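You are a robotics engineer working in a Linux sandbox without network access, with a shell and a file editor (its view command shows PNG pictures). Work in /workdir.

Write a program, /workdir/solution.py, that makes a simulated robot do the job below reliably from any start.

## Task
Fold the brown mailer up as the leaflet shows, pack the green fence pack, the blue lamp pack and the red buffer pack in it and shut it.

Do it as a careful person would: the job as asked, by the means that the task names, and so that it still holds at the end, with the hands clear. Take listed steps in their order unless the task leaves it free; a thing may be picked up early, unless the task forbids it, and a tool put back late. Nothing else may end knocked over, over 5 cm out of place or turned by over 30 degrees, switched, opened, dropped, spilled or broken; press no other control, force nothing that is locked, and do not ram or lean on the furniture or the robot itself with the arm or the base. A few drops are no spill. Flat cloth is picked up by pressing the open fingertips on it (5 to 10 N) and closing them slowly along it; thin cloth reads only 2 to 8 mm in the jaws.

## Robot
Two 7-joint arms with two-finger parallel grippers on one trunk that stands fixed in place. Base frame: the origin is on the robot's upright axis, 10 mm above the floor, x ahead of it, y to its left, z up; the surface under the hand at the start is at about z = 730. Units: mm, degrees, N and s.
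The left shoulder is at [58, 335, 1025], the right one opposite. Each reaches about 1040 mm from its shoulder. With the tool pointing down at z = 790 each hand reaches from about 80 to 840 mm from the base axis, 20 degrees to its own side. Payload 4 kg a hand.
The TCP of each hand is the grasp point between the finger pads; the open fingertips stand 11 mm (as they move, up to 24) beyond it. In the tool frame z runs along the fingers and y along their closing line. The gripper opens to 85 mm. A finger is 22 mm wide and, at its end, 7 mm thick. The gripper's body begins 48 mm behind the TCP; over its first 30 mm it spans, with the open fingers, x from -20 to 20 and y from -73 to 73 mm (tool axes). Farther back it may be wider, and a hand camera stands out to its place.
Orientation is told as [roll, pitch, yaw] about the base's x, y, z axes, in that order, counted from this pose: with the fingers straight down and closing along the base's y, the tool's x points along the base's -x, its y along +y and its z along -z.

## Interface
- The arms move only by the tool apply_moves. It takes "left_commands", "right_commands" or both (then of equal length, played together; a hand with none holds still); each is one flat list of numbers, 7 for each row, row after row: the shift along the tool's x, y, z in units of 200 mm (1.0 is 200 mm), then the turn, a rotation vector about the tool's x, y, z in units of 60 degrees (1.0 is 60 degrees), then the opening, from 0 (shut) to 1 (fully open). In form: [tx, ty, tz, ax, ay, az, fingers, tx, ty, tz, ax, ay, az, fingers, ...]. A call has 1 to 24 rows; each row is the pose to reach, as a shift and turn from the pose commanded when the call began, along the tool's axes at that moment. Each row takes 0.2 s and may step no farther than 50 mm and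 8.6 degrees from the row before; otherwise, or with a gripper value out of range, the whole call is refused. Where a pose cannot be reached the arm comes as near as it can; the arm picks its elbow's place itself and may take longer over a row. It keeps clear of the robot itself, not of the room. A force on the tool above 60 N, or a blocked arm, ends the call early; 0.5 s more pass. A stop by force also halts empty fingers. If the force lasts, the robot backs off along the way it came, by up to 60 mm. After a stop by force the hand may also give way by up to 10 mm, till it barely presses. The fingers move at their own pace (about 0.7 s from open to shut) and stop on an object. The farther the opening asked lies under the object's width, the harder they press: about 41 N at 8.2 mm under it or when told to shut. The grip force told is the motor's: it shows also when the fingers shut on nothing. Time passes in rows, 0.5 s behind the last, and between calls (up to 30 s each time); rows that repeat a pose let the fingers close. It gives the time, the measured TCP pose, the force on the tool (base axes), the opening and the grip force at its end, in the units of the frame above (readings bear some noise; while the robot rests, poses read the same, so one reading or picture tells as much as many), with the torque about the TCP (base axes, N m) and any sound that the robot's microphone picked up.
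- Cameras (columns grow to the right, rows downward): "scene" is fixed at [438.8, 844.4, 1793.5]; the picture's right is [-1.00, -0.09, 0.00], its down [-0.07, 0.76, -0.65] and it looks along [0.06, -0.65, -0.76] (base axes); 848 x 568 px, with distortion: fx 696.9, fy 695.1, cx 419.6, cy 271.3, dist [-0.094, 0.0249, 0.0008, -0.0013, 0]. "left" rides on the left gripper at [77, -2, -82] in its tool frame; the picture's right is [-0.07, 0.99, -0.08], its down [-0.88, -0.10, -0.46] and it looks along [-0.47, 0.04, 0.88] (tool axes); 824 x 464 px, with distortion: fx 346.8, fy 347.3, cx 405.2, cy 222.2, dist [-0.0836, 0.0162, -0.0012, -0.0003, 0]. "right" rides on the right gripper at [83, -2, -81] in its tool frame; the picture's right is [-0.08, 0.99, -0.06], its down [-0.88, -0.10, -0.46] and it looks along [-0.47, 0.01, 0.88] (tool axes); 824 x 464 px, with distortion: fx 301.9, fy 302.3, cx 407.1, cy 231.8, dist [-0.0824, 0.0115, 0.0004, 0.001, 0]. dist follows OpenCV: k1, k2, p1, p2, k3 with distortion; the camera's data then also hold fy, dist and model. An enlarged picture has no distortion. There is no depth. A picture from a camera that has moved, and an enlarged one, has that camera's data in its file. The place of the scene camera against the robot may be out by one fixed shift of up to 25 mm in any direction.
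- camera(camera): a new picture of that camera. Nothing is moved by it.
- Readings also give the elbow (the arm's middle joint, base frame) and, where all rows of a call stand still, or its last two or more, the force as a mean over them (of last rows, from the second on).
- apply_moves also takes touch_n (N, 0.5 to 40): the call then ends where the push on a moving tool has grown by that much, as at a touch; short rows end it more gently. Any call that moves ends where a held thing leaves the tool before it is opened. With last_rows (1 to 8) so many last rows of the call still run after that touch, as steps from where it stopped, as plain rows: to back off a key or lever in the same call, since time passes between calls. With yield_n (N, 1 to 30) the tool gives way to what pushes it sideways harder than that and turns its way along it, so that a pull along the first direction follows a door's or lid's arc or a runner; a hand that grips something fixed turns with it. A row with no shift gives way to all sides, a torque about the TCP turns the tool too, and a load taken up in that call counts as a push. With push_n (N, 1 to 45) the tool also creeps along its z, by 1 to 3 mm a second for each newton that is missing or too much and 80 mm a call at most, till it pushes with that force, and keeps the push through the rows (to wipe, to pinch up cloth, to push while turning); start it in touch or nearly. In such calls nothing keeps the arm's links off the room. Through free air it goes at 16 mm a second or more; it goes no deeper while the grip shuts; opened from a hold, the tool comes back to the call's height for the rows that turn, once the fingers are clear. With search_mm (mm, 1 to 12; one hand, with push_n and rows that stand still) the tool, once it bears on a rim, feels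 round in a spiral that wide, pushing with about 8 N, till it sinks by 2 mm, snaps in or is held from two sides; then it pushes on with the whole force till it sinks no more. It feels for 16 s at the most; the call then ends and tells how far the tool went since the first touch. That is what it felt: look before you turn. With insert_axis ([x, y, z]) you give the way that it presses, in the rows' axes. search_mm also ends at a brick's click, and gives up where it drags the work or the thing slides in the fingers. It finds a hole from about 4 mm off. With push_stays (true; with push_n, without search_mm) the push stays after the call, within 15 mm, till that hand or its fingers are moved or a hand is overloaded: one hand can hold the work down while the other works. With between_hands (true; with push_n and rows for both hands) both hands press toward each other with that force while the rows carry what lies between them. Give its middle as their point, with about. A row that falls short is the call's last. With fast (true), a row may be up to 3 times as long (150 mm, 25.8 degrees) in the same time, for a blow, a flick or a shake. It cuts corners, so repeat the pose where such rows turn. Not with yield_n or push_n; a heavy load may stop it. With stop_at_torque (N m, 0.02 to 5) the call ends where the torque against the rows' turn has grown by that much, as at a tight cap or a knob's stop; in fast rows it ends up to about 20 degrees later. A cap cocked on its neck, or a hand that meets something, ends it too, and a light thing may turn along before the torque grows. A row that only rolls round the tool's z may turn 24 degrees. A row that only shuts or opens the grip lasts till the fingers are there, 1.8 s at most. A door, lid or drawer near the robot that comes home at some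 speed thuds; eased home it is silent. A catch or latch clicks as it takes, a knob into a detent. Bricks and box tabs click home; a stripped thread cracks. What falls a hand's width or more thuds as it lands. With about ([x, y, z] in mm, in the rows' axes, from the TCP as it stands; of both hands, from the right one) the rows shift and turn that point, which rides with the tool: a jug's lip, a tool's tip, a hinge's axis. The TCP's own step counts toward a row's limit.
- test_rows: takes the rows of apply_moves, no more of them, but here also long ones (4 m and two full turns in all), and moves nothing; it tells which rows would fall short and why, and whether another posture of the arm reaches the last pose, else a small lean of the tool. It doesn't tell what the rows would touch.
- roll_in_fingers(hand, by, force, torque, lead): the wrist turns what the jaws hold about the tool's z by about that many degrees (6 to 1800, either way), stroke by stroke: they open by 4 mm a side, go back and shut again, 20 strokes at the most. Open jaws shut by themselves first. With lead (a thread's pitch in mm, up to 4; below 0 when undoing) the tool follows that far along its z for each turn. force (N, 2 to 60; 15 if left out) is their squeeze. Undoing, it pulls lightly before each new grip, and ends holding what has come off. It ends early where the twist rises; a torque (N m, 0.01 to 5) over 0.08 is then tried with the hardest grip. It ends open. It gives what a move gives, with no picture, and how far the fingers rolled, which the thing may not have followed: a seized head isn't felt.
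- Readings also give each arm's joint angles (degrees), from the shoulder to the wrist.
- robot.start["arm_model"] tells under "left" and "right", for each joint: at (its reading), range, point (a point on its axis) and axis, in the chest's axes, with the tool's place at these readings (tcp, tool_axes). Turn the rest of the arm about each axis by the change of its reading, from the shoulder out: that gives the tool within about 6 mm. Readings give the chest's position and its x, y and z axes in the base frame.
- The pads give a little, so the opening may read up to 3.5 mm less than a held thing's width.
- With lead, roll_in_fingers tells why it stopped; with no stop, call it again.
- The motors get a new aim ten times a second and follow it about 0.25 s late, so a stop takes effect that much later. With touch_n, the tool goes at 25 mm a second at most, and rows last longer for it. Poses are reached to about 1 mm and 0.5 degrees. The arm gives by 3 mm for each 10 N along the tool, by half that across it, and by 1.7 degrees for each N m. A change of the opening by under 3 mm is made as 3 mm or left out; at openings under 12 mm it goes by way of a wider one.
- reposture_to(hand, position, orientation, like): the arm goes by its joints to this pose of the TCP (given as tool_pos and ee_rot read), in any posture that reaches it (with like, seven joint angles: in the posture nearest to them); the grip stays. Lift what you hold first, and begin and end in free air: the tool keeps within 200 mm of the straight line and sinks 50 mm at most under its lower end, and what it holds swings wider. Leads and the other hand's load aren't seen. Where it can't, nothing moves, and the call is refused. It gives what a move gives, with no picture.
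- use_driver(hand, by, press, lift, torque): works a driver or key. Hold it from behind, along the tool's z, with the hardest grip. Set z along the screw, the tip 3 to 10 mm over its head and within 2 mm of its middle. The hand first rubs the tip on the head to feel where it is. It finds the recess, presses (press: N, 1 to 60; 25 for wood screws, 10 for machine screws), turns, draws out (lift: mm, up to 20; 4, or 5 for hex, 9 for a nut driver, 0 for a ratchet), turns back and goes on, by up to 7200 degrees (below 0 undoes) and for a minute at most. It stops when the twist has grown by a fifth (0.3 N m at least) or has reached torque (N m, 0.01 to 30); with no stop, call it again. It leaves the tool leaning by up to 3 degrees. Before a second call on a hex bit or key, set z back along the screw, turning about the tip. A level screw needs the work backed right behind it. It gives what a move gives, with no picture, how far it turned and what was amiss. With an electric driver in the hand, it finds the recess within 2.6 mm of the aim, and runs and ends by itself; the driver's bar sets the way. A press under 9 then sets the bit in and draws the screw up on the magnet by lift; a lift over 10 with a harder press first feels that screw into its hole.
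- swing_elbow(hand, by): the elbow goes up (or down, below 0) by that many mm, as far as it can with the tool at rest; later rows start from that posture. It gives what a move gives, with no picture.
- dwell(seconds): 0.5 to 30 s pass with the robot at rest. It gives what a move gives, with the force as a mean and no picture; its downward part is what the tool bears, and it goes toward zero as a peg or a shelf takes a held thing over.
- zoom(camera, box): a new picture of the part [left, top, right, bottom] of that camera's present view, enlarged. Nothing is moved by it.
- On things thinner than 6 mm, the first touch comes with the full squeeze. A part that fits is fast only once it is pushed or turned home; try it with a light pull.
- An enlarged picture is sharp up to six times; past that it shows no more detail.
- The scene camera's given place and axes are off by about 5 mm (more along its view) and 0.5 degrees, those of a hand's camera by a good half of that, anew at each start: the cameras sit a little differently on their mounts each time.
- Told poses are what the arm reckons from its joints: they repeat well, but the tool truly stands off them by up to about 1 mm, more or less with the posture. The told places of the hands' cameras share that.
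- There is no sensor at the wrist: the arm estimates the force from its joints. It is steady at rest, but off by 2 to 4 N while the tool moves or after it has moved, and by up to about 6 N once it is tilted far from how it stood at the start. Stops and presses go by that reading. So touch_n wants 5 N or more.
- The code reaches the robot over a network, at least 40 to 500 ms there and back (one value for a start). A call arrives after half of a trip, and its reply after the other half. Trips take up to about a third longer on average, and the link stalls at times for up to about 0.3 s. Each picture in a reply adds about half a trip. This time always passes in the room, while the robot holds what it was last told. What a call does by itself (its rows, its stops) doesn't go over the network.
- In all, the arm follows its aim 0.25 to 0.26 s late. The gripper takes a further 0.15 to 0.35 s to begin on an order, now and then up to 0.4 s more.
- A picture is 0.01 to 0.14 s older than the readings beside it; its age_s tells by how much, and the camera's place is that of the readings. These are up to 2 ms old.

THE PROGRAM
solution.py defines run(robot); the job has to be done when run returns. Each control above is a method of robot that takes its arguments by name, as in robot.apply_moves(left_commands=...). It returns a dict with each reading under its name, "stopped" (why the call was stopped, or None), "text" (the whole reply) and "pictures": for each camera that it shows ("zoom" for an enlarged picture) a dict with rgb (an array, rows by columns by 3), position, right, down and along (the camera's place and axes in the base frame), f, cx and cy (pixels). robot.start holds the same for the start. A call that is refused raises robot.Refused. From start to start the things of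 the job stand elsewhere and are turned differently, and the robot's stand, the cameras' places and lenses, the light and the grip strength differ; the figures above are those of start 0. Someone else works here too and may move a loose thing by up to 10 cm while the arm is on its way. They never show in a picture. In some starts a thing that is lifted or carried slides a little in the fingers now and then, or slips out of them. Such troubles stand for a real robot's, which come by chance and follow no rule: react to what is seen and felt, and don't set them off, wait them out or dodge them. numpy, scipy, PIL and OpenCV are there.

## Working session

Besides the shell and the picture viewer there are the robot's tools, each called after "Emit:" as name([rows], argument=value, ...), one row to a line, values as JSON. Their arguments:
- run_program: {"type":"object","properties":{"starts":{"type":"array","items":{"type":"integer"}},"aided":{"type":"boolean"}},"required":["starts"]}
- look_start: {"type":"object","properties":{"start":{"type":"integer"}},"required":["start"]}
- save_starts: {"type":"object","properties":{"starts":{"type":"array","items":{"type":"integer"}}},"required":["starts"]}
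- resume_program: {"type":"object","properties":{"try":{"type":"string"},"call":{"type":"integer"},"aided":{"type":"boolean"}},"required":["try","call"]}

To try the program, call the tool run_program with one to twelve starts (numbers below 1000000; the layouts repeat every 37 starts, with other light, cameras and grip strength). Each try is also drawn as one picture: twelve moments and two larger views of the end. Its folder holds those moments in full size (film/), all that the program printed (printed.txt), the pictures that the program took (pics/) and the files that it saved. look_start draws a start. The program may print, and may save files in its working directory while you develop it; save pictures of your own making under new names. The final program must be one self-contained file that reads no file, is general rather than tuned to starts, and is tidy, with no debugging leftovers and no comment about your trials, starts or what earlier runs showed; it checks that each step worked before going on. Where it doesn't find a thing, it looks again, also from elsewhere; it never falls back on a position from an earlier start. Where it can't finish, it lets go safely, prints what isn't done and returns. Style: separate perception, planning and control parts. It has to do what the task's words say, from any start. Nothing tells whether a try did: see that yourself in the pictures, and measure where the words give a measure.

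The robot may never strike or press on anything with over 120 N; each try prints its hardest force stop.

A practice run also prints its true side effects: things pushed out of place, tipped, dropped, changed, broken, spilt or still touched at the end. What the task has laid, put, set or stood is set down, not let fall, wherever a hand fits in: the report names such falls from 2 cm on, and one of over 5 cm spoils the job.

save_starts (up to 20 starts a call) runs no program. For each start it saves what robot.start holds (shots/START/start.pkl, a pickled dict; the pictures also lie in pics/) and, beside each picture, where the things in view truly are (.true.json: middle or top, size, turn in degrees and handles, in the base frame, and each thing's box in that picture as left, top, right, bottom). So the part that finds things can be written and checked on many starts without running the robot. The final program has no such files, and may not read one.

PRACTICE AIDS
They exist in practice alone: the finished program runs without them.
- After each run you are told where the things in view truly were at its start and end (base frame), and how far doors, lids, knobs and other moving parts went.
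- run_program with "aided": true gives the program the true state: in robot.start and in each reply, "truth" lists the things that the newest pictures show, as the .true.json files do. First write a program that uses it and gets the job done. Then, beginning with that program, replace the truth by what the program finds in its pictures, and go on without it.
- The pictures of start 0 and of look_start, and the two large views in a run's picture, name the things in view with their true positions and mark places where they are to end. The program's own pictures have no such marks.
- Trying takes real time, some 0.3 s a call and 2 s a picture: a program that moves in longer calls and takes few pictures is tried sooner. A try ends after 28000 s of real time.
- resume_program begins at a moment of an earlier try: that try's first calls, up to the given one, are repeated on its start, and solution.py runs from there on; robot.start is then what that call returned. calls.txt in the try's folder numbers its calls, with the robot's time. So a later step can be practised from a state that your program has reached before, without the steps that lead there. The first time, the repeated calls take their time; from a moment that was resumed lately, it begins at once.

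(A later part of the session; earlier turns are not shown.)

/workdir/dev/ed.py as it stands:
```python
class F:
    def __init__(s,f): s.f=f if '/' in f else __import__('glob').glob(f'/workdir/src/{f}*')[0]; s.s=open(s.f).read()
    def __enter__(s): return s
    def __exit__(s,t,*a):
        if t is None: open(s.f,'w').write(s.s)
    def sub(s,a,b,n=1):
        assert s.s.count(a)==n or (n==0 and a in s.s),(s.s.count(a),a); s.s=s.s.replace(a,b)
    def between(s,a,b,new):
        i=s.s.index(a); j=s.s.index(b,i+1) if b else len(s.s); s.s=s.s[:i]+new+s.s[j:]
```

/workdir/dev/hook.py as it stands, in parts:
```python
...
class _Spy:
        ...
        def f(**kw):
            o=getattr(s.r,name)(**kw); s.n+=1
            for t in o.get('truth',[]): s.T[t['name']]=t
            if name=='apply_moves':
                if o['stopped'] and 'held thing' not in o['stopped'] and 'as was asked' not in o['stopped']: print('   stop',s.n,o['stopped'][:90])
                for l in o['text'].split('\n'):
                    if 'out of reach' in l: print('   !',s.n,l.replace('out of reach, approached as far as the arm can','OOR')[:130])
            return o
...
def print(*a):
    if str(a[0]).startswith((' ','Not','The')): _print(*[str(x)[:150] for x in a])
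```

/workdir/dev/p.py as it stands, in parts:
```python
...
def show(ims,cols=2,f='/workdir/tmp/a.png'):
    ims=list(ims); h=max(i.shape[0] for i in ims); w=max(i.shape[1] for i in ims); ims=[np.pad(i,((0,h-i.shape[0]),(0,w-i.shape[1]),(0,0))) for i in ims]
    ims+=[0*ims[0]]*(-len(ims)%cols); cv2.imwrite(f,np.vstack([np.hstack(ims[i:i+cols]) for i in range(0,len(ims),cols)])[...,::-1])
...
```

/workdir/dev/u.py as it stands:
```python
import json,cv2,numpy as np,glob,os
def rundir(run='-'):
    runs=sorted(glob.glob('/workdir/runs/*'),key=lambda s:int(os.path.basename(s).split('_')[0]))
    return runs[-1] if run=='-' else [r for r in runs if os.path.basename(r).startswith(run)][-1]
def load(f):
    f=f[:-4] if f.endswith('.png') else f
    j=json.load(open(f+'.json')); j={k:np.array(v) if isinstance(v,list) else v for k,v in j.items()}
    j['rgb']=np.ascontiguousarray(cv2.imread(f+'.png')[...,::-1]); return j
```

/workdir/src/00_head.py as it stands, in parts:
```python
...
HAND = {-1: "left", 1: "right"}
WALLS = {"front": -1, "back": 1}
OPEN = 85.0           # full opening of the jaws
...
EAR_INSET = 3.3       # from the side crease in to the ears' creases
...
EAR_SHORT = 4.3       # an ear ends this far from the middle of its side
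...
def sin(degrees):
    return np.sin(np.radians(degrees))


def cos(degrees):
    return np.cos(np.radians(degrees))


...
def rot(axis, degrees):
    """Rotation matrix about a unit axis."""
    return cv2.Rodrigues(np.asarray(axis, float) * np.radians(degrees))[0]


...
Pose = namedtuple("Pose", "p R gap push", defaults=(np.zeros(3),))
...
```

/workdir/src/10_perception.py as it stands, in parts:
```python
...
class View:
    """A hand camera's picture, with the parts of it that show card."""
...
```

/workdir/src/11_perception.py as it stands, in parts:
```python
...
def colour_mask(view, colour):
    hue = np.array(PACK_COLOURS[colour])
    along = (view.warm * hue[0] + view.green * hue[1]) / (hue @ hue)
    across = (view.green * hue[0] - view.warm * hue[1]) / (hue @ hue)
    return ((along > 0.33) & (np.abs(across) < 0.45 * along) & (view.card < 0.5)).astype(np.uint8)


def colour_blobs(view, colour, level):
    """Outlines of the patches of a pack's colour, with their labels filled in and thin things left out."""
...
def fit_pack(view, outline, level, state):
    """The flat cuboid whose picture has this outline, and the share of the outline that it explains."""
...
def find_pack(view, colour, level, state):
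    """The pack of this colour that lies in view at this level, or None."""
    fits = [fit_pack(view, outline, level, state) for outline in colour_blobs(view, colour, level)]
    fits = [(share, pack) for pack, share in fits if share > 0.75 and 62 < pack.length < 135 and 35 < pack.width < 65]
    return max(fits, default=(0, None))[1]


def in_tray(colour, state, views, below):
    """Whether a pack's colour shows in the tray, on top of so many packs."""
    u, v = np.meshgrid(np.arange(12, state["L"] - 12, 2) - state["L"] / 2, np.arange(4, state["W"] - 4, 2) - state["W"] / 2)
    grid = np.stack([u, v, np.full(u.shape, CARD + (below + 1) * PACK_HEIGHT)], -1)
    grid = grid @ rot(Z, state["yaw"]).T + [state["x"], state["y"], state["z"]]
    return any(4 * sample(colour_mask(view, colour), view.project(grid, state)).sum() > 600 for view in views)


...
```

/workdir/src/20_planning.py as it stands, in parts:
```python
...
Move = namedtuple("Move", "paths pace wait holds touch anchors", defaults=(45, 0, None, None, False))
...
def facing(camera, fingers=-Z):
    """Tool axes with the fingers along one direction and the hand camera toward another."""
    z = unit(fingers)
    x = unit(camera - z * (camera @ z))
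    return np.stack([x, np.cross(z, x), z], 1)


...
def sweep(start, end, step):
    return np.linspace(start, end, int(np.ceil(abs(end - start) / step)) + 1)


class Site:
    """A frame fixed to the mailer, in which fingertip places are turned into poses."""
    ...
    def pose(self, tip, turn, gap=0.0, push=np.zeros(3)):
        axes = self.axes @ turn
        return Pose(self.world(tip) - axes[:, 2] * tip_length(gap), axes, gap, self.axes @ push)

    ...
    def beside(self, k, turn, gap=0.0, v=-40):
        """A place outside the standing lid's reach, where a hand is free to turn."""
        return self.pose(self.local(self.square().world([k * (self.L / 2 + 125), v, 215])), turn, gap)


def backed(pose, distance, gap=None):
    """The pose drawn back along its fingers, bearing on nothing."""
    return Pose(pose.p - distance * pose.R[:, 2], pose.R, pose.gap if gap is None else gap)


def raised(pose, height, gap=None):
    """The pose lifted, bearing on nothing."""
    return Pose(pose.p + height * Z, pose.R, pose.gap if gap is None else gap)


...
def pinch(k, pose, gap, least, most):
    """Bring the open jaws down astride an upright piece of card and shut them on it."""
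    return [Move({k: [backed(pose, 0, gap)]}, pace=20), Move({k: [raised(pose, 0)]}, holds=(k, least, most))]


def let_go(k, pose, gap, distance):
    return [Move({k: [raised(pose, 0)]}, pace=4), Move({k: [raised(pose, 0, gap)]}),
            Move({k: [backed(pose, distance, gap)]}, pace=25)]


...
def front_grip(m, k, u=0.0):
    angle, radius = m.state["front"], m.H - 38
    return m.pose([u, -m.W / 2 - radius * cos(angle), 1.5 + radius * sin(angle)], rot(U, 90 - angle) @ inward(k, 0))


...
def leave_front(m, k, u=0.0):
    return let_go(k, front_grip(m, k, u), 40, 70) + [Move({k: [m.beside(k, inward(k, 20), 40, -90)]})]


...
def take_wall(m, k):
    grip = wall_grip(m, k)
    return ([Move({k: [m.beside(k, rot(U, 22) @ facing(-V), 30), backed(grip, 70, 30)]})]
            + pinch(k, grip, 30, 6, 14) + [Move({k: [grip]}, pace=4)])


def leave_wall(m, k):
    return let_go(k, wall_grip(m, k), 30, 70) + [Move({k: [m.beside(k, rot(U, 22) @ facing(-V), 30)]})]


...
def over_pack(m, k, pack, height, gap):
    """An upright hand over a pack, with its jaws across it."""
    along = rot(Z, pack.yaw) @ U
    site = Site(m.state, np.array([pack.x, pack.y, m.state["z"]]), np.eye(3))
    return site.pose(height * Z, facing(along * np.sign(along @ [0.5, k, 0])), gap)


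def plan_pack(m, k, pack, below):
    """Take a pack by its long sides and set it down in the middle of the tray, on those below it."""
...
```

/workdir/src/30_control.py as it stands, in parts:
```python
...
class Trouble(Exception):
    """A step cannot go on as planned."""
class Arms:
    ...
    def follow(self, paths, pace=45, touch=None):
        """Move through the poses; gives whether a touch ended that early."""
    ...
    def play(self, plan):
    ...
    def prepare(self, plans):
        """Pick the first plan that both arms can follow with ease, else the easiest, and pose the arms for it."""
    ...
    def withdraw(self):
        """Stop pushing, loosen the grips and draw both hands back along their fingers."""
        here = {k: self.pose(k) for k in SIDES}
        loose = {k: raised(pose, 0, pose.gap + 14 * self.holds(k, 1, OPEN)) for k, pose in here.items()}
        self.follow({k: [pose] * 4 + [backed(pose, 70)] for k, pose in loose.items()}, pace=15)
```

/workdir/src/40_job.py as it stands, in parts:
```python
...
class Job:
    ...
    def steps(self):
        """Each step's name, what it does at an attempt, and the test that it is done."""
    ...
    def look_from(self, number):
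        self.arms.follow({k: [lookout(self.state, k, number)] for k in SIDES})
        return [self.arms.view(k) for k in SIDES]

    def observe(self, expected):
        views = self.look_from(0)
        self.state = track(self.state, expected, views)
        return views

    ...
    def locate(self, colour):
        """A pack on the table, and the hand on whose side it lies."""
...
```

```bash
cd /workdir && cut -c1-170 runs/040_start19/printed.txt | head -30; echo; cut -c1-170 runs/041_start19/printed.txt | head -30; tail -25 runs/040_start19/solution.py | head -22 | cut -c1-260
```

```text
3 off: R[101.7 -10.1 81.9] f[ 1 2 -1] box[1 0 2]-0/0 lfe=93 rt=72 lbe=93 ri=107 ro=90 rfe=90 rw=61 rbe=90 F=91 B~85
4 0: R[101. -9.9 72.8] f[1 2 2] box[1 0 2]-0/0 rt=73 lfe=92 lbe=93 ri=106 ro=90 rfe=90 rbe=90 rw=61 F=91 B~85
5 3: R[100.8 -10.1 72.3] f[-2 1 6] box[1 0 2]-0/0 rt=77 lfe=92 lbe=93 ri=102 ro=90 rfe=90 rbe=90 rw=61 F=91 B~85
  ! 6 heard: click, click
6 6: R[100.7 -10.1 71.8] f[-1 0 13] box[1 0 2]-0/0 rt=81 lfe=92 lbe=93 ri=98 ro=90 rfe=90 rbe=90 rw=61 F=91 B~85 [click, click]
7 9: R[100.6 -10.5 71.6] f[-1 -2 20] box[1 0 2]-0/0 rt=81 lfe=92 lbe=93 ri=98 ro=90 rfe=90 rbe=90 rw=61 F=91 B~85
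8 13: R[100.2 -10.2 70.8] f[ 0 -3 26] box[1 0 2]-0/0 rt=89 lfe=92 lbe=93 ri=90 ro=90 rfe=90 rbe=90 rw=61 F=91 B~85
9 off: R[102. -10.8 81.4] f[ 1 3 -1] box[1 0 2]-0/0 lfe=92 rt=89 lbe=92 ri=90 ro=90 rfe=90 rw=61 rbe=90 F~91 B~85
13 away: R[205.4 -80.3 166.6] f[ 1 2 -2] box[ 2 -1 2]-0/0 lfe=92 lbe=92 F=91 B=85 lid=-2 rt=89 rw=61

  home right [150.2, -369.9, 1433.8] [-19  14 -61 127  47  38 103]
9.4
6 lift: L[-259.7 -9. 118.2] f[-3 0 1] box[ 1 -1 30]-0/9 rt=89 ri=91 ro=90 rbe=90 F=91 rw=61 B=87 lid=-2
9 down: L[-223.8 -9.8 21.7] f[-3 -1 0] box[-2 -1 4]-0/1 rt=89 li=6 ri=91 ro=90 lt=7 rbe=90 lo=13 F=91 rw=61 lfe=87 B=87
11 up: L[-114.5 -9.8 120.2] f[-2 1 1] box[-2 -2 2]-0/0 rt=89 li=4 ri=91 ro=90 lt=5 rbe=90 lo=88 F=91 lfe=90 rw=61 B~88
14 90: L[-86. -9.8 71.4] f[-2 0 3] box[-1 -1 2]-0/0 lt=77 li=11 rt=89 ri=91 ro=90 lo=90 lfe=90 rbe=90 lbe=90 F=91 B~88
17 135: L[-93.9 -9.7 36.5] f[2 0 0] box[-2 -1 2]-0/0 lt=99 li=32 lo=90 rt=89 lfe=90 ri=91 ro=90 lbe=90 rbe=90 F=91 rw=61 B~88
9.1
19 squeeze: L[-102.8 -9.4 19.7] f[-5 -1 5] box[ 0 -1 2]-0/0 li=107 lo=90 lt=74 lfe=90 rt=89 ri=91 ro=90 lbe=90 rbe=90 F=91 rw=61 B~88
  ! 20 heard: click, click
20 off: L[-101.6 0.5 80.8] f[ 0 -1 -2] box[-1 -2 2]-0/0 rt=89 lt=80 ri=91 ro=90 li=99 lo=90 rbe=90 lbe=90 lfe=90 F=91 B~89 [click, click]
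21 press: L[-100.6 0.2 69.3] f[ 2 1 32] box[-1 -2 2]-0/0 lt=95 rt=89 ri=91 ro=90 li=85 lo=90 lbe=90 lfe=90 rbe=90 F=91 B~89
26 end: L[-200.1 -59. 198.1] f[0 0 0] R[101.5 -25.1 34.2] f[1 0 4] box[-1 -2 2]-0/0 rt=89 ri=91 ro=90 rbe=90 F=91 rw=61 B=89 lid=-2 lt=95 li=85
    for ps in ((0,15,30,45,60,75,90),(105,120,135)):
        A.move({h:[ov(p,47,56) for p in ps]}); look(A,B,sc,[k*90,0,60],130); A.cam('scene'); dwell(A,.5); rep(A,B,ps[-1])
    R=rot(U,8)@ori(V)
    A.move({h:[P([k*(L/2-g/2),v,20],R,g) for g in (40,30,20,12)]+[P([k*(L/2-4),v,20],R,0)]*4}); print(A.last[h+'_width'],extra(A.last)); rep(A,B,'squeeze'); look(A,B,sc,[k*90,0,60],130); A.cam('scene')
def elbow(A,h,by=400):
    A.last=A.r.swing_elbow(hand=h,by=by); A.n+=1; print('  elbow',h,A.last[h+'_elbow'],np.round(A.last[h+'_joint angles']).astype(int),extra(A.last))
def home(A,h,p,R,g):
    yaw=np.degrees(np.arctan2(-R[1,0],-R[0,0])); k=1 if h=='left' else -1
    yaw=(yaw+32)%360-32 if k>0 else (yaw-34)%360-326
    q=[-18,23,-39,93,15,70,152-yaw] if k>0 else [-3,18,-40,84,12,82,146+yaw]
    A.rep(h,p,R,[float(np.clip(x,-170,170)) for x in q]); print('  home',h,A.last[h+'_elbow'],np.round(A.last[h+'_joint angles']).astype(int))
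def run(robot):
    A=Arms(robot); B=Frame([470,-2,741.5],-90.7); D=L,W,H=211,134,67
    sc=A.cam('scene'); P=B.pose; h='right'; k=1; v=-25
    R=rot(U,8)@ori(V)
    A.move({h:[P([L/2-14,v,H+15],R,30),P([L/2-4,-10,H+15],R,0)]}); A.cam('right'); rep(A,B,'off',[h])
    for d in (0,3,6,9,13):
        A.move({h:[P([L/2-4,-10,H+5-d],R,0)]},step=3); rep(A,B,d,[h])
    A.move({h:[P([L/2-4,-10,H+15],R,0)]}); rep(A,B,'off',[h])
    A.move({h:[P([L/2-4,-60,H+40],R,0),P([L/2+100,-80,H+100],R,0)]})
    look(A,B,sc,[0,0,60],200); A.cam('scene'); dwell(A,5); rep(A,B,'away',[h])
_run=run
```

```bash
cd /workdir && python3 - <<'X'
import sys; sys.path.insert(0,'/workdir/dev')
from ed import F
with F('20') as f:
    f.sub('''    squeeze = [m.pose([k * (m.L / 2 - max(gap / 2, 4)), v, m.H - 47], turn, gap) for gap in (40, 30, 20, 12, 0, 0, 0, 0)]
''','''    # Jaws shut harder than to the finished wall's thickness would lift the tabs out of their slots.
    squeeze = [m.pose([k * (m.L / 2 + 1 - gap / 2), v, m.H - 45], turn, gap) for gap in (40, 30, 20, 14, 10, 10, 10, 10)]
    squeeze += [raised(squeeze[-1], -down) for down in range(2, 13, 2)]
''')
    f.sub("Move({k: squeeze}, wait=2, holds=(k, 6, 13))","Move({k: squeeze}, wait=2)")
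    f.sub("let_go(k, squeeze[-1], 22, 62)","let_go(k, squeeze[-1], 22, 72)")
X
dev/mk from=046:10
```

```text
046_start19 call 172
```

Emit:
resume_program(try="046_start19", call=172, aided=true)

```text
start 19: the program ran to its end; ended at 615 s after 131 calls; force stops 0; side effects: none; picture: runs/047_start19/film.png
truly, at the start (base frame, mm): brown mailer middle [515.0, -13.0, 743.0], turned -103.0 degrees; green fence pack middle [534.0, -325.0, 749.0], turned 155.0 degrees; brown mailer inside top [519.0, -14.0, 744.0], turned -103.0 degrees; blue lamp pack middle [382.0, 306.0, 750.0], turned 89.0 degrees; red buffer pack middle [464.0, 337.0, 749.0], turned -88.0 degrees; brown mailer left inner wall middle [563.0, 195.0, 743.0], turned to 0.0 degrees (shut 90.0, open 0.0); brown mailer left front ear middle [448.0, 139.0, 743.0], turned to -0.0 degrees (shut 90.0, open 0.0); brown mailer left wall top middle [555.0, 160.0, 743.0], turned to 0.0 degrees (shut 90.0, open 0.0); brown mailer left outer wall middle [546.0, 123.0, 743.0], turned to 0.0 degrees (shut 90.0, open 0.0); blue plug middle [546.0, 464.0, 748.0], turned 102.0 degrees; brown mailer right outer wall middle [484.0, -149.0, 743.0], turned to 0.0 degrees (shut 90.0, open 0.0); brown mailer right wall top middle [475.0, -185.0, 743.0], turned to 0.0 degrees (shut 90.0, open 0.0); brown mailer right front ear middle [388.0, -119.0, 743.0], turned to -0.0 degrees (shut 90.0, open 0.0); brown mailer right inner wall middle [467.0, -220.0, 743.0], turned to 0.0 degrees (shut 90.0, open 0.0); brown mailer left back ear middle [641.0, 94.0, 743.0], turned to 0.0 degrees (shut 90.0, open 0.0); yellow plug middle [578.0, 486.0, 748.0], turned 103.0 degrees
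truly, at the end (base frame, mm): brown mailer middle [504.0, -51.0, 743.0], turned -102.0 degrees; green fence pack middle [534.0, -325.0, 749.0], turned 155.0 degrees; brown mailer inside top [509.0, -52.0, 744.0], turned -102.0 degrees; blue lamp pack middle [382.0, 306.0, 750.0], turned 89.0 degrees; red buffer pack middle [464.0, 337.0, 749.0], turned -88.0 degrees; brown mailer right lid wing middle [583.0, -190.0, 869.0], turned to 0.8 degrees (shut 90.0, open 0.0); brown mailer right inner wall middle [462.0, -245.0, 798.0], turned to 1.0 degrees (shut 90.0, open 0.0); brown mailer left wall top middle [536.0, 94.0, 799.0], turned to 29.2 degrees (shut 90.0, open 0.0); brown mailer left inner wall middle [530.0, 64.0, 814.0], turned to 79.2 degrees (shut 90.0, open 0.0); brown mailer left lid wing middle [633.0, 43.0, 870.0], turned to 3.7 degrees (shut 90.0, open 0.0); brown mailer right wall top middle [469.0, -214.0, 778.0], turned to 0.9 degrees (shut 90.0, open 0.0); brown mailer tuck flap middle [645.0, -82.0, 957.0], turned to -0.8 degrees (shut 90.0, open 0.0); brown mailer right back ear middle [526.0, -161.0, 781.0], turned to 89.0 degrees (shut 90.0, open 0.0); brown mailer lid middle [609.0, -74.0, 869.0], turned to -10.8 degrees (shut 90.0, open 0.0); brown mailer left outer wall middle [531.0, 73.0, 769.0], turned to 51.4 degrees (shut 90.0, open 0.0); brown mailer left front ear middle [487.0, 58.0, 778.0], turned to 89.7 degrees (shut 90.0, open 0.0)
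truly, parts that move: brown mailer left inner wall turns from 90 (shut) to 0 (open) degrees: 0 at the start, -0.1 to 139.7 on the way, 79.2 at the end; brown mailer left front ear turns from 90 (shut) to 0 (open) degrees: -0 at the start, -12.6 to 150.8 on the way, 89.7 at the end; brown mailer left wall top turns from 90 (shut) to 0 (open) degrees: 0 at the start, -1 to 67.5 on the way, 29.2 at the end; brown mailer left outer wall turns from 90 (shut) to 0 (open) degrees: 0 at the start, 0 to 90.5 on the way, 51.4 at the end; brown mailer right outer wall turns from 90 (shut) to 0 (open) degrees: 0 at the start, 0 to 78.6 on the way, 30 at the end; brown mailer right wall top turns from 90 (shut) to 0 (open) degrees: 0 at the start, 0 to 7.2 on the way, 0.9 at the end; brown mailer right front ear turns from 90 (shut) to 0 (open) degrees: -0 at the start, -12.6 to 153.5 on the way, 90.7 at the end; brown mailer right inner wall turns from 90 (shut) to 0 (open) degrees: 0 at the start, 0 to 6.4 on the way, 1 at the end
 10a@202 F=82 B=77 lo~52 lt=31(+14) li=70(+13) rfe=92(-4) 
 10b@235 F=84 B=80 lo=51 lt=36(+11) li=73(+8) 
 10c@270 F=84 B=78 lo=51 lt=25(+19) li=79 lw=4(-4) 
 10d@303 F=84 B=78 lo=51 lt=29(+13) li=79(-11) lw=4(-4) 
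Not done: lock the left wall, lock the right wall, put the green pack in, put the blue pack in, put the red pack in, fold the tuck flap, fold the left
```

```bash
cd /workdir && dev/t 047 10 | head -16; for r in 036 037 039; do echo $r; cut -c1-190 runs/${r}_start19/printed.txt | grep -E "up:|90:|135:|squeeze|drag|pinch" ; done; cat runs/047_start19/calls.txt | sed -n 172,190p | cut -c1-100
```

```text
10 lock the left wall 0
175  R[102,-8,96]g24.5f[1,0,2]
176  R[102,0,29]g24.5f[1,1,1]
177  R[102,0,28]g2.8f[0,1,0]
179  L[-115,-10,122]g0.0f[-3,0,0] R[102,0,28]g2.8f[1,2,1] li=4 lt=5 lo=86
181  L[-115,-10,123]g0.0f[-2,0,-2] R[103,-3,8]g3.1f[3,1,29] F=92 B=79 x=507 y=-34 yaw=-104 rfe=111 rbe=114 lo=81
182  L[-82,-8,50]g59.8f[12,0,14] R[103,-3,9]g3.1f[3,0,30] lfe=92 lt=46 li=92 lo=90 lbe=93
184  L[-93,-12,24]g14.0f[7,-5,24] R[98,-2,8]g3.1f[-5,2,28] B=82 x=505 y=-25 yaw=-102 lfe=90 rfe=108 li=122 lt=58 lbe=90
186  L[-93,-12,24]g14.0f[7,-4,23] R[98,-2,8]g3.1f[-5,2,28] li=120 lt=60
187  L[-92,-12,24]g22.8f[3,0,-2] R[98,-2,8]g3.1f[-5,1,28] li=116 lt=57
188  L[-101,-16,83]g22.8f[-1,0,-2] R[98,-2,7]g3.1f[-5,0,28] lt=48 li=100 lo=89
189  L[-101,0,82]g0.0f[-1,1,0] R[98,-2,7]g3.1f[-5,1,28] li=98
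190  L[-101,0,83]g0.0f[-1,1,0] R[98,-2,7]g3.1f[-5,1,28]
191  L[-107,1,66]g0.0f[-6,4,22] R[98,-2,7]g3.1f[-5,1,27] li=95
192  L[-101,0,74]g0.0f[1,0,-2] R[98,-2,7]g3.1f[-5,0,28] lt=46
193  L[-102,0,96]g0.0f[1,2,-1] R[98,-2,7]g3.1f[-5,0,28] li=93
036
12 up: L[-99.4 5.6 10.2] f[-3 0 5] R[113.8 -27.2 110.3] f[1 1 1] box[2 1 2]1/0 lfe=91 ri=5 lo=1 lbe=91 rt=6 lt=1 rfe=90 ro=88 li=1 F=92 rbe=89
16 90: L[-100.4 5.7 10.1] f[-3 1 5] R[ 83.3 -26.4 67.7] f[ 9 0 18] box[1 1 2]1/0 lfe=91 ri=26 rt=67 lo=1 lbe=91 rfe=90 ro=90 lt=1 rbe=90 F=92 li=1
21 135: L[-100.7 5.6 10.8] f[0 2 0] R[ 88.3 -25.1 33.7] f[2 3 1] box[2 2 2]1/0 rfe=90 lfe=90 ri=76 rt=61 ro=87 lbe=90 rbe=89 lt=1 F=91 li=1
22 squeeze: L[-101. 5.8 10.8] f[-2 5 -1] R[102.4 -24.7 19.2] f[3 1 0] box[0 2 2]1/0 rfe=90 lfe=92 ri=112 ro=90 rt=68 lbe=92 rbe=90 lt=1 F=91 li=1
037
039
11 pinch: L[-100.9 0.9 24.1] f[ 1 1 -1] box[ 0 -1 2]-0/0 lfe=91 lbe=91 rfe=89 lt=1 rbe=88 li=1 F=83
28 up: L[-102.3 1.5 9.7] f[-5 -1 4] R[113.4 -23.8 120.4] f[2 3 1] box[-6 4 2]2/0 lfe=96 lbe=96 ri=3 lo=1 rt=4 lt=1 rw=81 rfe=90 F=91 ro=86 li=1
32 90: L[-102.2 1. 9.3] f[-3 -1 1] R[ 85. -24.4 71.2] f[0 2 3] box[-5 5 2]3/0 lfe=95 rt=68 ri=13 lbe=96 lo=1 rfe=90 ro=90 lt=1 rbe=90 rw=79 F=91
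36 135: L[-101.8 1.1 9.4] f[-1 -1 2] R[ 93.8 -24.5 36.3] f[-1 1 0] box[-2 5 2]3/0 rfe=90 lfe=93 rt=90 ri=48 ro=88 lbe=94 rbe=89 lt=1 F=91 li=1
37 squeeze: L[-102.3 1.8 9.5] f[-3 0 2] R[100.4 -25. 19.5] f[ 1 -1 4] box[-3 5 2]3/0 rfe=90 lfe=93 ri=111 ro=90 rt=70 lbe=94 rbe=90 lt=1 F=91 li=1
172 348.6 s camera
173 349.8 s dwell
174 352.0 s reposture_to
175 356.9 s apply_moves
176 358.3 s apply_moves
177 359.7 s apply_moves
178 365.2 s apply_moves
179 366.2 s apply_moves
180 369.9 s dwell
181 373.4 s apply_moves
182 376.6 s apply_moves
183 383.3 s dwell
184 386.7 s apply_moves
185 389.4 s dwell
186 390.3 s apply_moves
187 391.9 s apply_moves
188 394.0 s apply_moves
189 395.2 s apply_moves
190 396.1 s apply_moves
```

```bash
cd /workdir && python3 - <<'X'
import sys; sys.path.insert(0,'/workdir/dev')
from ed import F
with F('20') as f:
    f.between('def ears_grip','def plan_lock_side','''def hold_by_ears(m, k):
    """Pinch the ends of both ears of a side and draw them down, which stands both walls up; and the way to let go."""
    length = m.W / 2 - EAR_SHORT
    rise = length * cos(min(m.state["front"], m.state["back"], 90)) + 2
    z = max(5.5, m.H - 72) + rise
    ends = [s * (m.W / 2 - (length - (z + 3) * cos(m.state[wall])) / sin(m.state[wall])) for wall, s in WALLS.items()]
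    grip = m.pose([k * (m.L / 2 - EAR_INSET), np.mean(ends) + 1, z], rot(U, 6) @ facing(-V))
    way = [raised(m.beside(k, facing(-V), 24), 20), backed(grip, 150, 24), backed(grip, m.H, 24)]
    # With the ears right down on the floor the walls lean in and catch the top of the side wall.
    eased = raised(grip, 2.5 - rise)
    return ([Move({k: way})] + pinch(k, grip, 24, 1.5, 5)
            + [Move({k: [raised(grip, -rise)._replace(push=-28 * Z)]}, pace=3, anchors=True), Move({k: [eased]}, pace=4)],
            let_go(k, eased, 24, m.H) + [Move({k: way[1::-1]})])


''')
    f.between('''    if m.state[f"{HAND[-k]} outer"] > 80:''','    # Jaws shut harder','''    take, leave = (take_wall(m, -k), leave_wall(m, -k)) if m.state[f"{HAND[-k]} outer"] > 80 else hold_by_ears(m, -k)
''')
    f.sub("+ stand}, wait=3)] + erect","+ stand}, wait=3)]")
    f.sub("Move({-k: [front_grip(m, -k, u)]}, pace=8),","""Move({-k: [front_grip(m.changed(front=91), -k, u)]}, pace=8),""")
    f.sub("sweep(20, 85, 8)]}, wait=2)","sweep(20, 85, 8)]}, wait=4)")
    f.sub("+ leave_front(m, -k, u))","+ leave_front(m.changed(front=85), -k, u))")
    f.sub("    def turned(self",'''    def changed(self, **values):
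        return Site({**self.state, **values})

    def turned(self''')
with F('40') as f:
    f.sub('''goal = Site({**self.state, "x": x})''','''goal = Site(self.state).changed(x=x)''')
X
dev/mk from=046:7
```

```text
046_start19 call 133
```

Emit:
resume_program(try="046_start19", call=133, aided=true)

```text
start 19: the program ran to its end; ended at 575 s after 153 calls; force stops 0; side effects: none; picture: runs/048_start19/film.png
truly, at the start (base frame, mm): brown mailer middle [515.0, -13.0, 743.0], turned -103.0 degrees; green fence pack middle [534.0, -325.0, 749.0], turned 155.0 degrees; brown mailer inside top [519.0, -14.0, 744.0], turned -103.0 degrees; blue lamp pack middle [382.0, 306.0, 750.0], turned 89.0 degrees; red buffer pack middle [464.0, 337.0, 749.0], turned -88.0 degrees; brown mailer left inner wall middle [563.0, 195.0, 743.0], turned to 0.0 degrees (shut 90.0, open 0.0); brown mailer left front ear middle [448.0, 139.0, 743.0], turned to -0.0 degrees (shut 90.0, open 0.0); brown mailer left wall top middle [555.0, 160.0, 743.0], turned to 0.0 degrees (shut 90.0, open 0.0); brown mailer left outer wall middle [546.0, 123.0, 743.0], turned to 0.0 degrees (shut 90.0, open 0.0); blue plug middle [546.0, 464.0, 748.0], turned 102.0 degrees; brown mailer right outer wall middle [484.0, -149.0, 743.0], turned to 0.0 degrees (shut 90.0, open 0.0); brown mailer right wall top middle [475.0, -185.0, 743.0], turned to 0.0 degrees (shut 90.0, open 0.0); brown mailer right front ear middle [388.0, -119.0, 743.0], turned to -0.0 degrees (shut 90.0, open 0.0); brown mailer right inner wall middle [467.0, -220.0, 743.0], turned to 0.0 degrees (shut 90.0, open 0.0); brown mailer left back ear middle [641.0, 94.0, 743.0], turned to 0.0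 degrees (shut 90.0, open 0.0); yellow plug middle [578.0, 486.0, 748.0], turned 103.0 degrees
truly, at the end (base frame, mm): brown mailer middle [491.0, -23.0, 743.0], turned -88.0 degrees; green fence pack middle [534.0, -325.0, 749.0], turned 155.0 degrees; brown mailer inside top [496.0, -23.0, 744.0], turned -88.0 degrees; blue lamp pack middle [382.0, 306.0, 750.0], turned 89.0 degrees; red buffer pack middle [464.0, 337.0, 749.0], turned -88.0 degrees; brown mailer right lid wing middle [561.0, -140.0, 876.0], turned to 0.8 degrees (shut 90.0, open 0.0); brown mailer right wall top middle [494.0, -125.0, 810.0], turned to 93.9 degrees (shut 90.0, open 0.0); brown mailer right outer wall middle [494.0, -129.0, 777.0], turned to 89.6 degrees (shut 90.0, open 0.0); blue plug middle [546.0, 464.0, 748.0], turned 102.0 degrees; green t-shirt middle [750.0, -495.0, 773.0], its own corners (two of the hem, then the upper outer ends) [[828.0, -481.0, 743.0], [757.0, -498.0, 743.0], [689.0, -404.0, 742.0], [813.0, -565.0, 742.0]], the middle of its top edge [664.0, -483.0, 746.0], 20% lying open; yellow plug middle [578.0, 486.0, 748.0], turned 103.0 degrees; brown mailer lid middle [558.0, -21.0, 876.0], turned to 0.5 degrees (shut 90.0, open 0.0); brown mailer back wall middle [558.0, -21.0, 777.0], turned to 90.0 degrees (shut 90.0, open 0.0); brown mailer tuck flap middle [557.0, -21.0, 971.0], turned to -0.9 degrees (shut 90.0, open 0.0); brown mailer left lid wing middle [554.0, 99.0, 876.0], turned to 0.9 degrees (shut 90.0, open 0.0); red plug middle [663.0, 429.0, 748.0], turned 36.0 degrees
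truly, parts that move: brown mailer left inner wall turns from 90 (shut) to 0 (open) degrees: 0 at the start, -0.1 to 108.6 on the way, 90.4 at the end; brown mailer left front ear turns from 90 (shut) to 0 (open) degrees: -0 at the start, -12.6 to 150.8 on the way, 89.6 at the end; brown mailer left wall top turns from 90 (shut) to 0 (open) degrees: 0 at the start, 0 to 90.1 on the way, 89 at the end; brown mailer left outer wall turns from 90 (shut) to 0 (open) degrees: 0 at the start, 0 to 90 on the way, 89.6 at the end; brown mailer right outer wall turns from 90 (shut) to 0 (open) degrees: 0 at the start, 0 to 90.3 on the way, 89.6 at the end; brown mailer right wall top turns from 90 (shut) to 0 (open) degrees: 0 at the start, 0 to 99.1 on the way, 93.9 at the end; brown mailer right front ear turns from 90 (shut) to 0 (open) degrees: -0 at the start, -12.6 to 153.5 on the way, 89.6 at the end; brown mailer right inner wall turns from 90 (shut) to 0 (open) degrees: 0 at the start, 0 to 108.2 on the way, 85.5 at the end
 7a@153 F=84 lo=41 
 8a@172 ro=41 
 10a@202 F=84 B=80 lo=49 lt=43(+63) li=63(+38) 
 10b@233 F=91 B=90 lo=90 lt=90(+5) li~91 click, click
 11a@264 F~89 B=90 lt=89(+6) ro=90 rt=94 ri=86(+4) click, click
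Not done: put the green pack in, put the blue pack in, put the red pack in, fold the tuck flap, fold the left wing, fold the right wing, shut the lid
```

```bash
cd /workdir && dev/t - 10 | head -15;  dev/t - 10 1| head -15; dev/t - 11 | sed -n 6,14p; dev/t - 12 | head; ls runs/048_start19/pics | tail -30 | grep png | tr '\n' ' '
```

```text
10 lock the left wall 0
174  R[103,-5,92]g24.5f[-1,1,0]
175  R[102,2,25]g24.5f[0,2,2]
176  R[102,2,25]g2.8f[1,2,1]
177  R[103,1,7]g3.1f[1,0,33] F=92 B=90 rfe=90 ro=32
178  R[103,0,9]g3.1f[1,1,0] y=-8 ro=30
180  L[-115,-10,123]g0.0f[-1,1,1] R[103,0,9]g2.8f[2,1,0] li=4 lt=4 lo=86
182  L[-94,-10,39]g57.7f[-1,0,4] R[103,0,9]g3.1f[0,2,0] lt=73 li=68 ro=32 rbe=91
184  L[-102,-9,15]g11.2f[1,-1,8] R[103,0,9]g2.8f[1,1,0] F=91 li=108 lo=90 lt=70
186  L[-101,-9,14]g11.2f[2,0,6] R[103,0,9]g2.8f[1,1,0]
187  L[-101,-9,14]g22.4f[2,-1,-1] R[103,0,9]g2.8f[0,1,0] li=104
188  L[-102,-17,83]g22.4f[-1,1,-1] R[103,0,8]g3.1f[-1,2,0] li=65 lt=44 lo=55
189  L[-101,0,82]g0.0f[0,-1,1] R[103,0,9]g2.8f[-1,1,1] lo=51
190  L[-101,0,82]g0.0f[0,-1,1] R[103,0,9]g2.8f[-1,1,1]
191  L[-101,0,71]g0.0f[-1,2,29] R[103,0,8]g2.8f[-1,2,0] li=71 lt=49 lo=49
10 lock the left wall 1
204  R[103,-5,85]g24.8f[0,1,0]
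205  R[102,1,18]g24.8f[0,1,0]
206  R[103,1,18]g2.8f[0,1,0]
207  R[103,0,6]g2.8f[-1,0,32] F=92 B=90
208  R[103,-1,8]g2.8f[1,0,0] x=492
210  L[-87,-10,55]g56.3f[-1,3,0] R[103,0,9]g3.1f[1,0,0] li=76 rbe=91 lo=82
212  L[-94,-11,38]g56.3f[4,0,1] R[102,0,8]g2.8f[-1,2,2] li=96 lt=40 lo=86
215  L[-101,-10,11]g10.5f[-1,-2,0] R[103,0,8]g3.1f[2,2,0] lo=90 li=108 lt=71
217  L[-101,-9,11]g10.5f[-2,-1,0] R[103,0,8]g3.1f[2,2,0]
218  L[-101,-10,12]g22.4f[0,-1,1] R[103,0,8]g3.1f[0,1,0]
219  L[-101,-16,84]g22.4f[2,-2,1] R[103,0,8]g3.1f[0,1,0]
220  L[-101,1,83]g0.0f[0,0,-3] R[103,0,8]g3.1f[0,1,0]
221  L[-101,1,84]g0.0f[0,0,-3] R[103,0,8]g3.1f[0,1,0]
222  L[-101,1,71]g0.0f[1,2,29] R[103,0,8]g3.1f[1,2,0] lt=90 li=90 [click, click]
240  L[-102,-25,36]g9.4f[1,0,16] R[115,-10,123]g0.0f[1,1,0] ri=4 rt=4 ro=87
242  L[-102,-25,35]g9.4f[0,4,15] R[94,-11,39]g56.7f[0,2,4] rt=99 ri=37 ro=90
244  L[-103,-25,35]g9.4f[1,3,14] R[102,-9,18]g11.5f[1,0,16] ri=108 rt=69
247  L[-103,-24,35]g9.4f[-3,4,17] R[102,-10,10]g10.1f[0,0,0] y=-21 ri=99 rt=81
248  L[-103,-25,34]g9.4f[-3,5,13] R[102,-10,11]g10.1f[1,1,0]
249  L[-103,-25,34]g9.4f[-3,3,16] R[101,-10,12]g21.7f[1,2,0]
250  L[-103,-25,34]g9.4f[-2,4,13] R[101,-16,83]g21.7f[1,2,0] F=91
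251  L[-103,-25,34]g9.4f[-3,3,16] R[101,0,83]g0.0f[1,1,0]
252  L[-103,-25,34]g9.4f[-3,3,16] R[101,0,83]g0.0f[1,1,0]
12 put the green pack in 0
265 
270  R[303,33,120]g85.0f[2,1,1]
304_left.png 305_right.png 306_scene.png 308_left.png 309_right.png 313_right.png 315_left.png 316_right.png 318_right.png 320_left.png 321_right.png 323_right.png 326_left.png 327_right.png 329_right.png 
```

```bash
cd /workdir && cat >> dev/p.py <<'X'
def recs(f):
    o=[]
    if not os.path.exists(f): return o
    with open(f,'rb') as fo:
        while True:
            try: o.append(pickle.load(fo))
            except EOFError: return o
class Run:
    def __init__(s,r):
        s.d=rundir(r); s.vr=recs(s.d+'/views.pkl'); s.obs=recs(s.d+'/obs.pkl'); s.steps=recs(s.d+'/steps.pkl')
        s.files=sorted([f for f in glob.glob(s.d+'/pics/*t.png')],key=lambda f:int(os.path.basename(f).split('_')[0]))[-len(s.vr):]
        s.idx={v[0][0]:i for i,v in enumerate(s.vr)}
    def view(s,i):
        n,h,cast,tool=s.vr[i][0]; assert h in s.files[i]; return View(h,load(s.files[i]),cast,Pose(*tool))
    def views(s,recs): return [s.view(s.idx[r[0]]) for r in recs]
    def tagged(s,tag): return [i for i,v in enumerate(s.vr) if v[1]==tag]
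X
cat > tmp/k3.py <<'X'
import sys; sys.path.insert(0,'dev')
from p import *
r=Run('048'); s=r.obs[-1][5]; ims=[]
for i in r.tagged('12a')[1:]:
    v=r.view(i); I=v.rgb.astype(np.uint8); 
    for o in colour_blobs(v,'green',s['z']): cv2.drawContours(I,[o],0,(255,0,0)); k,sh=fit_pack(v,o,s['z'],s); print(np.array(k),sh)
    ims.append(I)
show(ims)
X
python3 tmp/k3.py
```

```text
[ 755.3 -496.   137.2  227.1   91.8   16.5] 0.14054054054054055
[ 533.7 -324.3  154.8  116.    53.4   16.5] 0.9959349593495935
[ 535.5 -323.1  155.2  113.8   51.7   16.5] 0.5982532751091703
```

View /workdir/tmp/a.png

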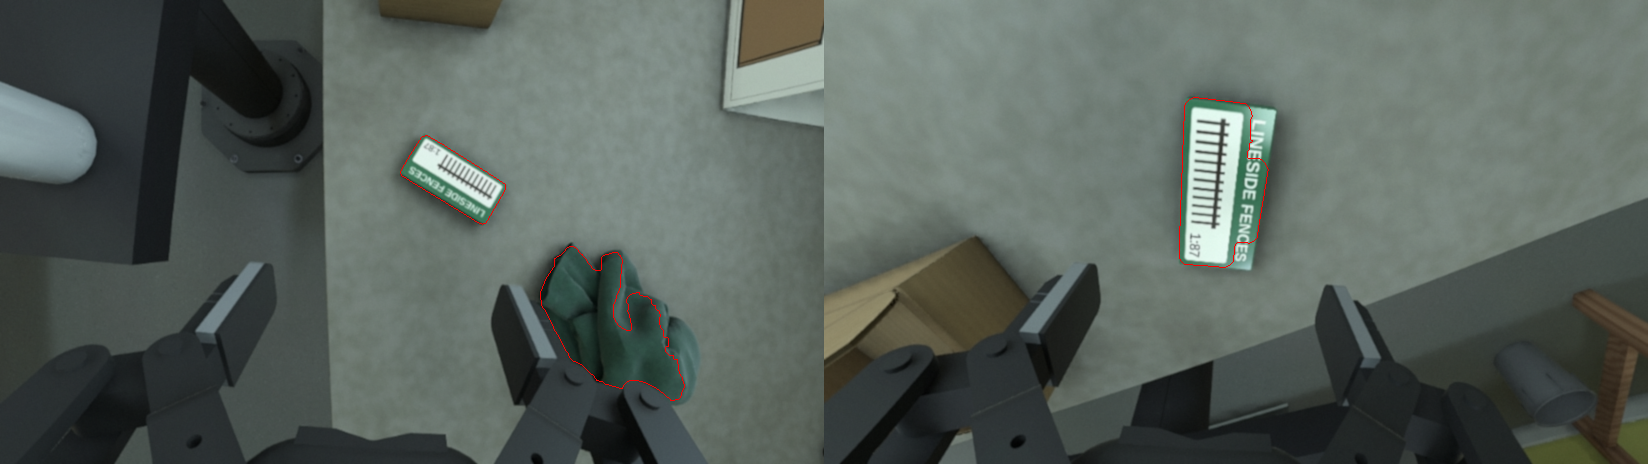

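```bash
cd /workdir && python3 - <<'X'
import sys; sys.path.insert(0,'/workdir/dev')
from ed import F
with F('20') as f:
    f.sub("eased = raised(grip, 2.5 - rise)","eased = raised(grip, 4.5 - rise)")
    f.between("    # Jaws shut harder","    top = m.pose",'''    # The hard squeeze brings the tabs over their slots; the light one strokes them down into them.
    squeeze = [m.pose([k * (m.L / 2 + 1 - max(gap, 10) / 2), v, m.H - 45], turn, gap) for gap in [40, 30, 20] + [0] * 7 + [10] * 4]
    squeeze += [raised(squeeze[-1], -down) for down in range(2, 13, 2)]
''')
with F('11') as f:
    f.sub('''def colour_mask(view, colour):
''','''def colour_mask(view, colour):
    """The pixels of a pack's colour; glare makes them both brighter and paler."""
''')
    f.sub("    return ((along > 0.33) &","    glare = np.clip(view.rgb.min(2) / 90, 1, 2)\n    return ((along * glare > 0.33) &")
    f.between("def find_pack","def in_tray",'''def find_pack(views, colour, state, least_share):
    """The pack of this colour that lies on the table in these views, or None."""
    fits = [fit_pack(view, outline, state["z"], state) for view in views for outline in colour_blobs(view, colour, state["z"])]
    fits = [(share, pack) for pack, share in fits if share > least_share and 62 < pack.length < 135 and 35 < pack.width < 65]
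    return max(fits, default=(0, None))[1]


''')
with F('40') as f:
    f.between("            for view in self.look_from(number):","        raise Trouble(f\"the {colour}",'''            pack = find_pack(self.look_from(number), colour, self.state, 0.75)
            if pack:
                return (1 if pack.y < self.state["y"] else -1), pack
''')
    f.between("    def put_in","    def fold_tuck",'''    def approach(self, k, colour, pack, height):
        """Bring a hand over a pack and follow it if it has been moved meanwhile."""
        for _ in range(3):
            self.arms.follow({k: [over_pack(Site(self.state), k, pack, height, OPEN)]})
            close = find_pack([self.arms.view(k)], colour, self.state, 0.45)
            if not close:
                break
            if np.hypot(close.x - pack.x, close.y - pack.y) < 10 and abs(sin(close.yaw - pack.yaw)) < 0.15:
                return close if close.width > pack.width - 4 else pack
            pack = close
        raise Trouble(f"the {colour} pack is no longer where it was")

    def put_in(self, colour, attempt):
        m = Site(self.state)
        k, pack = self.locate(colour)
        self.arms.prepare([plan_pack(m, k, pack, 0)])
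        pack = self.approach(k, colour, pack, 120 + 30 * attempt)
        views = self.carry_out(plan_pack(m, k, pack, len(self.packed)), {})
        if in_tray(colour, self.state, views, len(self.packed)):
            self.packed.append(colour)

''')
    f.between("    def perform","    def survey",'''    def carry_out(self, plan, expected):
        """Play a plan, then see what has become of the mailer."""
        try:
            self.arms.play(plan)
        except Trouble as trouble:
            print(f"  interrupted: {trouble}")
            self.arms.withdraw()
        return self.observe(expected)

    def perform(self, plans, expected):
        self.carry_out(self.arms.prepare(plans), expected)

''')
X
python3 tmp/k3.py; dev/mk from=048:10
```

```text
[ 755.3 -496.   137.2  227.1   91.8   16.5] 0.14054054054054055
[ 533.7 -324.3  154.8  116.    53.5   16.5] 0.9959349593495935
[ 534.9 -324.5  154.9  113.9   54.7   16.5] 0.9116379310344828
048_start19 call 172
```

Emit:
resume_program(try="048_start19", call=172, aided=true)

```text
start 19: the program ran to its end; ended at 818 s after 238 calls; force stops 0; side effects: none; picture: runs/049_start19/film.png
truly, at the start (base frame, mm): brown mailer middle [515.0, -13.0, 743.0], turned -103.0 degrees; green fence pack middle [534.0, -325.0, 749.0], turned 155.0 degrees; brown mailer inside top [519.0, -14.0, 744.0], turned -103.0 degrees; blue lamp pack middle [382.0, 306.0, 750.0], turned 89.0 degrees; red buffer pack middle [464.0, 337.0, 749.0], turned -88.0 degrees; brown mailer left inner wall middle [563.0, 195.0, 743.0], turned to 0.0 degrees (shut 90.0, open 0.0); brown mailer left front ear middle [448.0, 139.0, 743.0], turned to -0.0 degrees (shut 90.0, open 0.0); brown mailer left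 wall top middle [555.0, 160.0, 743.0], turned to 0.0 degrees (shut 90.0, open 0.0); brown mailer left outer wall middle [546.0, 123.0, 743.0], turned to 0.0 degrees (shut 90.0, open 0.0); blue plug middle [546.0, 464.0, 748.0], turned 102.0 degrees; brown mailer right outer wall middle [484.0, -149.0, 743.0], turned to 0.0 degrees (shut 90.0, open 0.0); brown mailer right wall top middle [475.0, -185.0, 743.0], turned to 0.0 degrees (shut 90.0, open 0.0); brown mailer right front ear middle [388.0, -119.0, 743.0], turned to -0.0 degrees (shut 90.0, open 0.0); brown mailer right inner wall middle [467.0, -220.0, 743.0], turned to 0.0 degrees (shut 90.0, open 0.0); brown mailer left back ear middle [641.0, 94.0, 743.0], turned to 0.0 degrees (shut 90.0, open 0.0); yellow plug middle [578.0, 486.0, 748.0], turned 103.0 degrees
truly, at the end (base frame, mm): brown mailer right wall top middle [498.0, -108.0, 810.0], turned to 93.3 degrees (shut 90.0, open 0.0); brown mailer left wall top middle [491.0, 97.0, 810.0], turned to 92.1 degrees (shut 90.0, open 0.0); brown mailer right outer wall middle [498.0, -111.0, 777.0], turned to 89.6 degrees (shut 90.0, open 0.0); brown mailer right lid wing middle [499.0, -98.0, 783.0], turned to 92.7 degrees (shut 90.0, open 0.0); brown mailer left outer wall middle [491.0, 101.0, 777.0], turned to 89.6 degrees (shut 90.0, open 0.0); brown mailer left lid wing middle [492.0, 88.0, 783.0], turned to 92.6 degrees (shut 90.0, open 0.0); brown mailer right inner wall middle [498.0, -104.0, 777.0], turned to 86.1 degrees (shut 90.0, open 0.0); brown mailer left inner wall middle [491.0, 93.0, 777.0], turned to 87.3 degrees (shut 90.0, open 0.0); brown mailer lid middle [494.0, -5.0, 808.0], turned to 90.9 degrees (shut 90.0, open 0.0);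 brown mailer back wall middle [561.0, -3.0, 777.0], turned to 91.1 degrees (shut 90.0, open 0.0); brown mailer front wall middle [427.0, -8.0, 776.0], turned to 89.2 degrees (shut 90.0, open 0.0); brown mailer tuck flap middle [430.0, -7.0, 775.0], turned to 88.7 degrees (shut 90.0, open 0.0); blue plug middle [546.0, 464.0, 748.0], turned 102.0 degrees; red plug middle [663.0, 429.0, 748.0], turned 36.0 degrees; yellow plug middle [578.0, 486.0, 748.0], turned 103.0 degrees; green plug middle [674.0, 473.0, 748.0], turned -87.0 degrees
truly, parts that move: brown mailer left inner wall turns from 90 (shut) to 0 (open) degrees: 0 at the start, 0 to 106.6 on the way, 87.3 at the end; brown mailer left front ear turns from 90 (shut) to 0 (open) degrees: -0 at the start, -0 to 90 on the way, 89.6 at the end; brown mailer left wall top turns from 90 (shut) to 0 (open) degrees: 0 at the start, 0 to 94.9 on the way, 92.1 at the end; brown mailer left outer wall turns from 90 (shut) to 0 (open) degrees: 0 at the start, 0 to 90.4 on the way, 89.6 at the end; brown mailer right outer wall turns from 90 (shut) to 0 (open) degrees: 0 at the start, 0 to 90.4 on the way, 89.6 at the end; brown mailer right wall top turns from 90 (shut) to 0 (open) degrees: 0 at the start, 0 to 99.2 on the way, 93.3 at the end; brown mailer right front ear turns from 90 (shut) to 0 (open) degrees: -0 at the start, -0 to 91.6 on the way, 89.6 at the end; brown mailer right inner wall turns from 90 (shut) to 0 (open) degrees: 0 at the start, 0 to 98.2 on the way, 86.1 at the end
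 10a@203 F~89 B=89 lo=90 lt=94 li=86(+4) click, click
 11a@233 F~89 B=89 li=86(+4) ro=90 rt=94 ri=85(+5) click, click
  interrupted: the right hand does not hold what it should
 12a@251 li=86(+4) ri=85(+5) 
 12b@270 li=86(+4) ri=85(+5) 
 13a@290 li=86(+4) ri=85(+5) 
  interrupted: the left hand does not hold what it should
 14a@307 ri=85(+5) 
 14b@326 lt=93(+4) ri=85(+5) 
 15a@350 tuck=59 lt=93(+4) ri=86(+4) 
 16a@367 lt=93(+4) lw=93 ri=86(+4) 
 17a@385 lt=92(+5) ri=86(+4) rw=93 
 18a@410 lid=91(+14) tuck=89 lt=92(+5) lw=93(-5) ri=86(+4) 
The mailer is folded, packed and shut.
```

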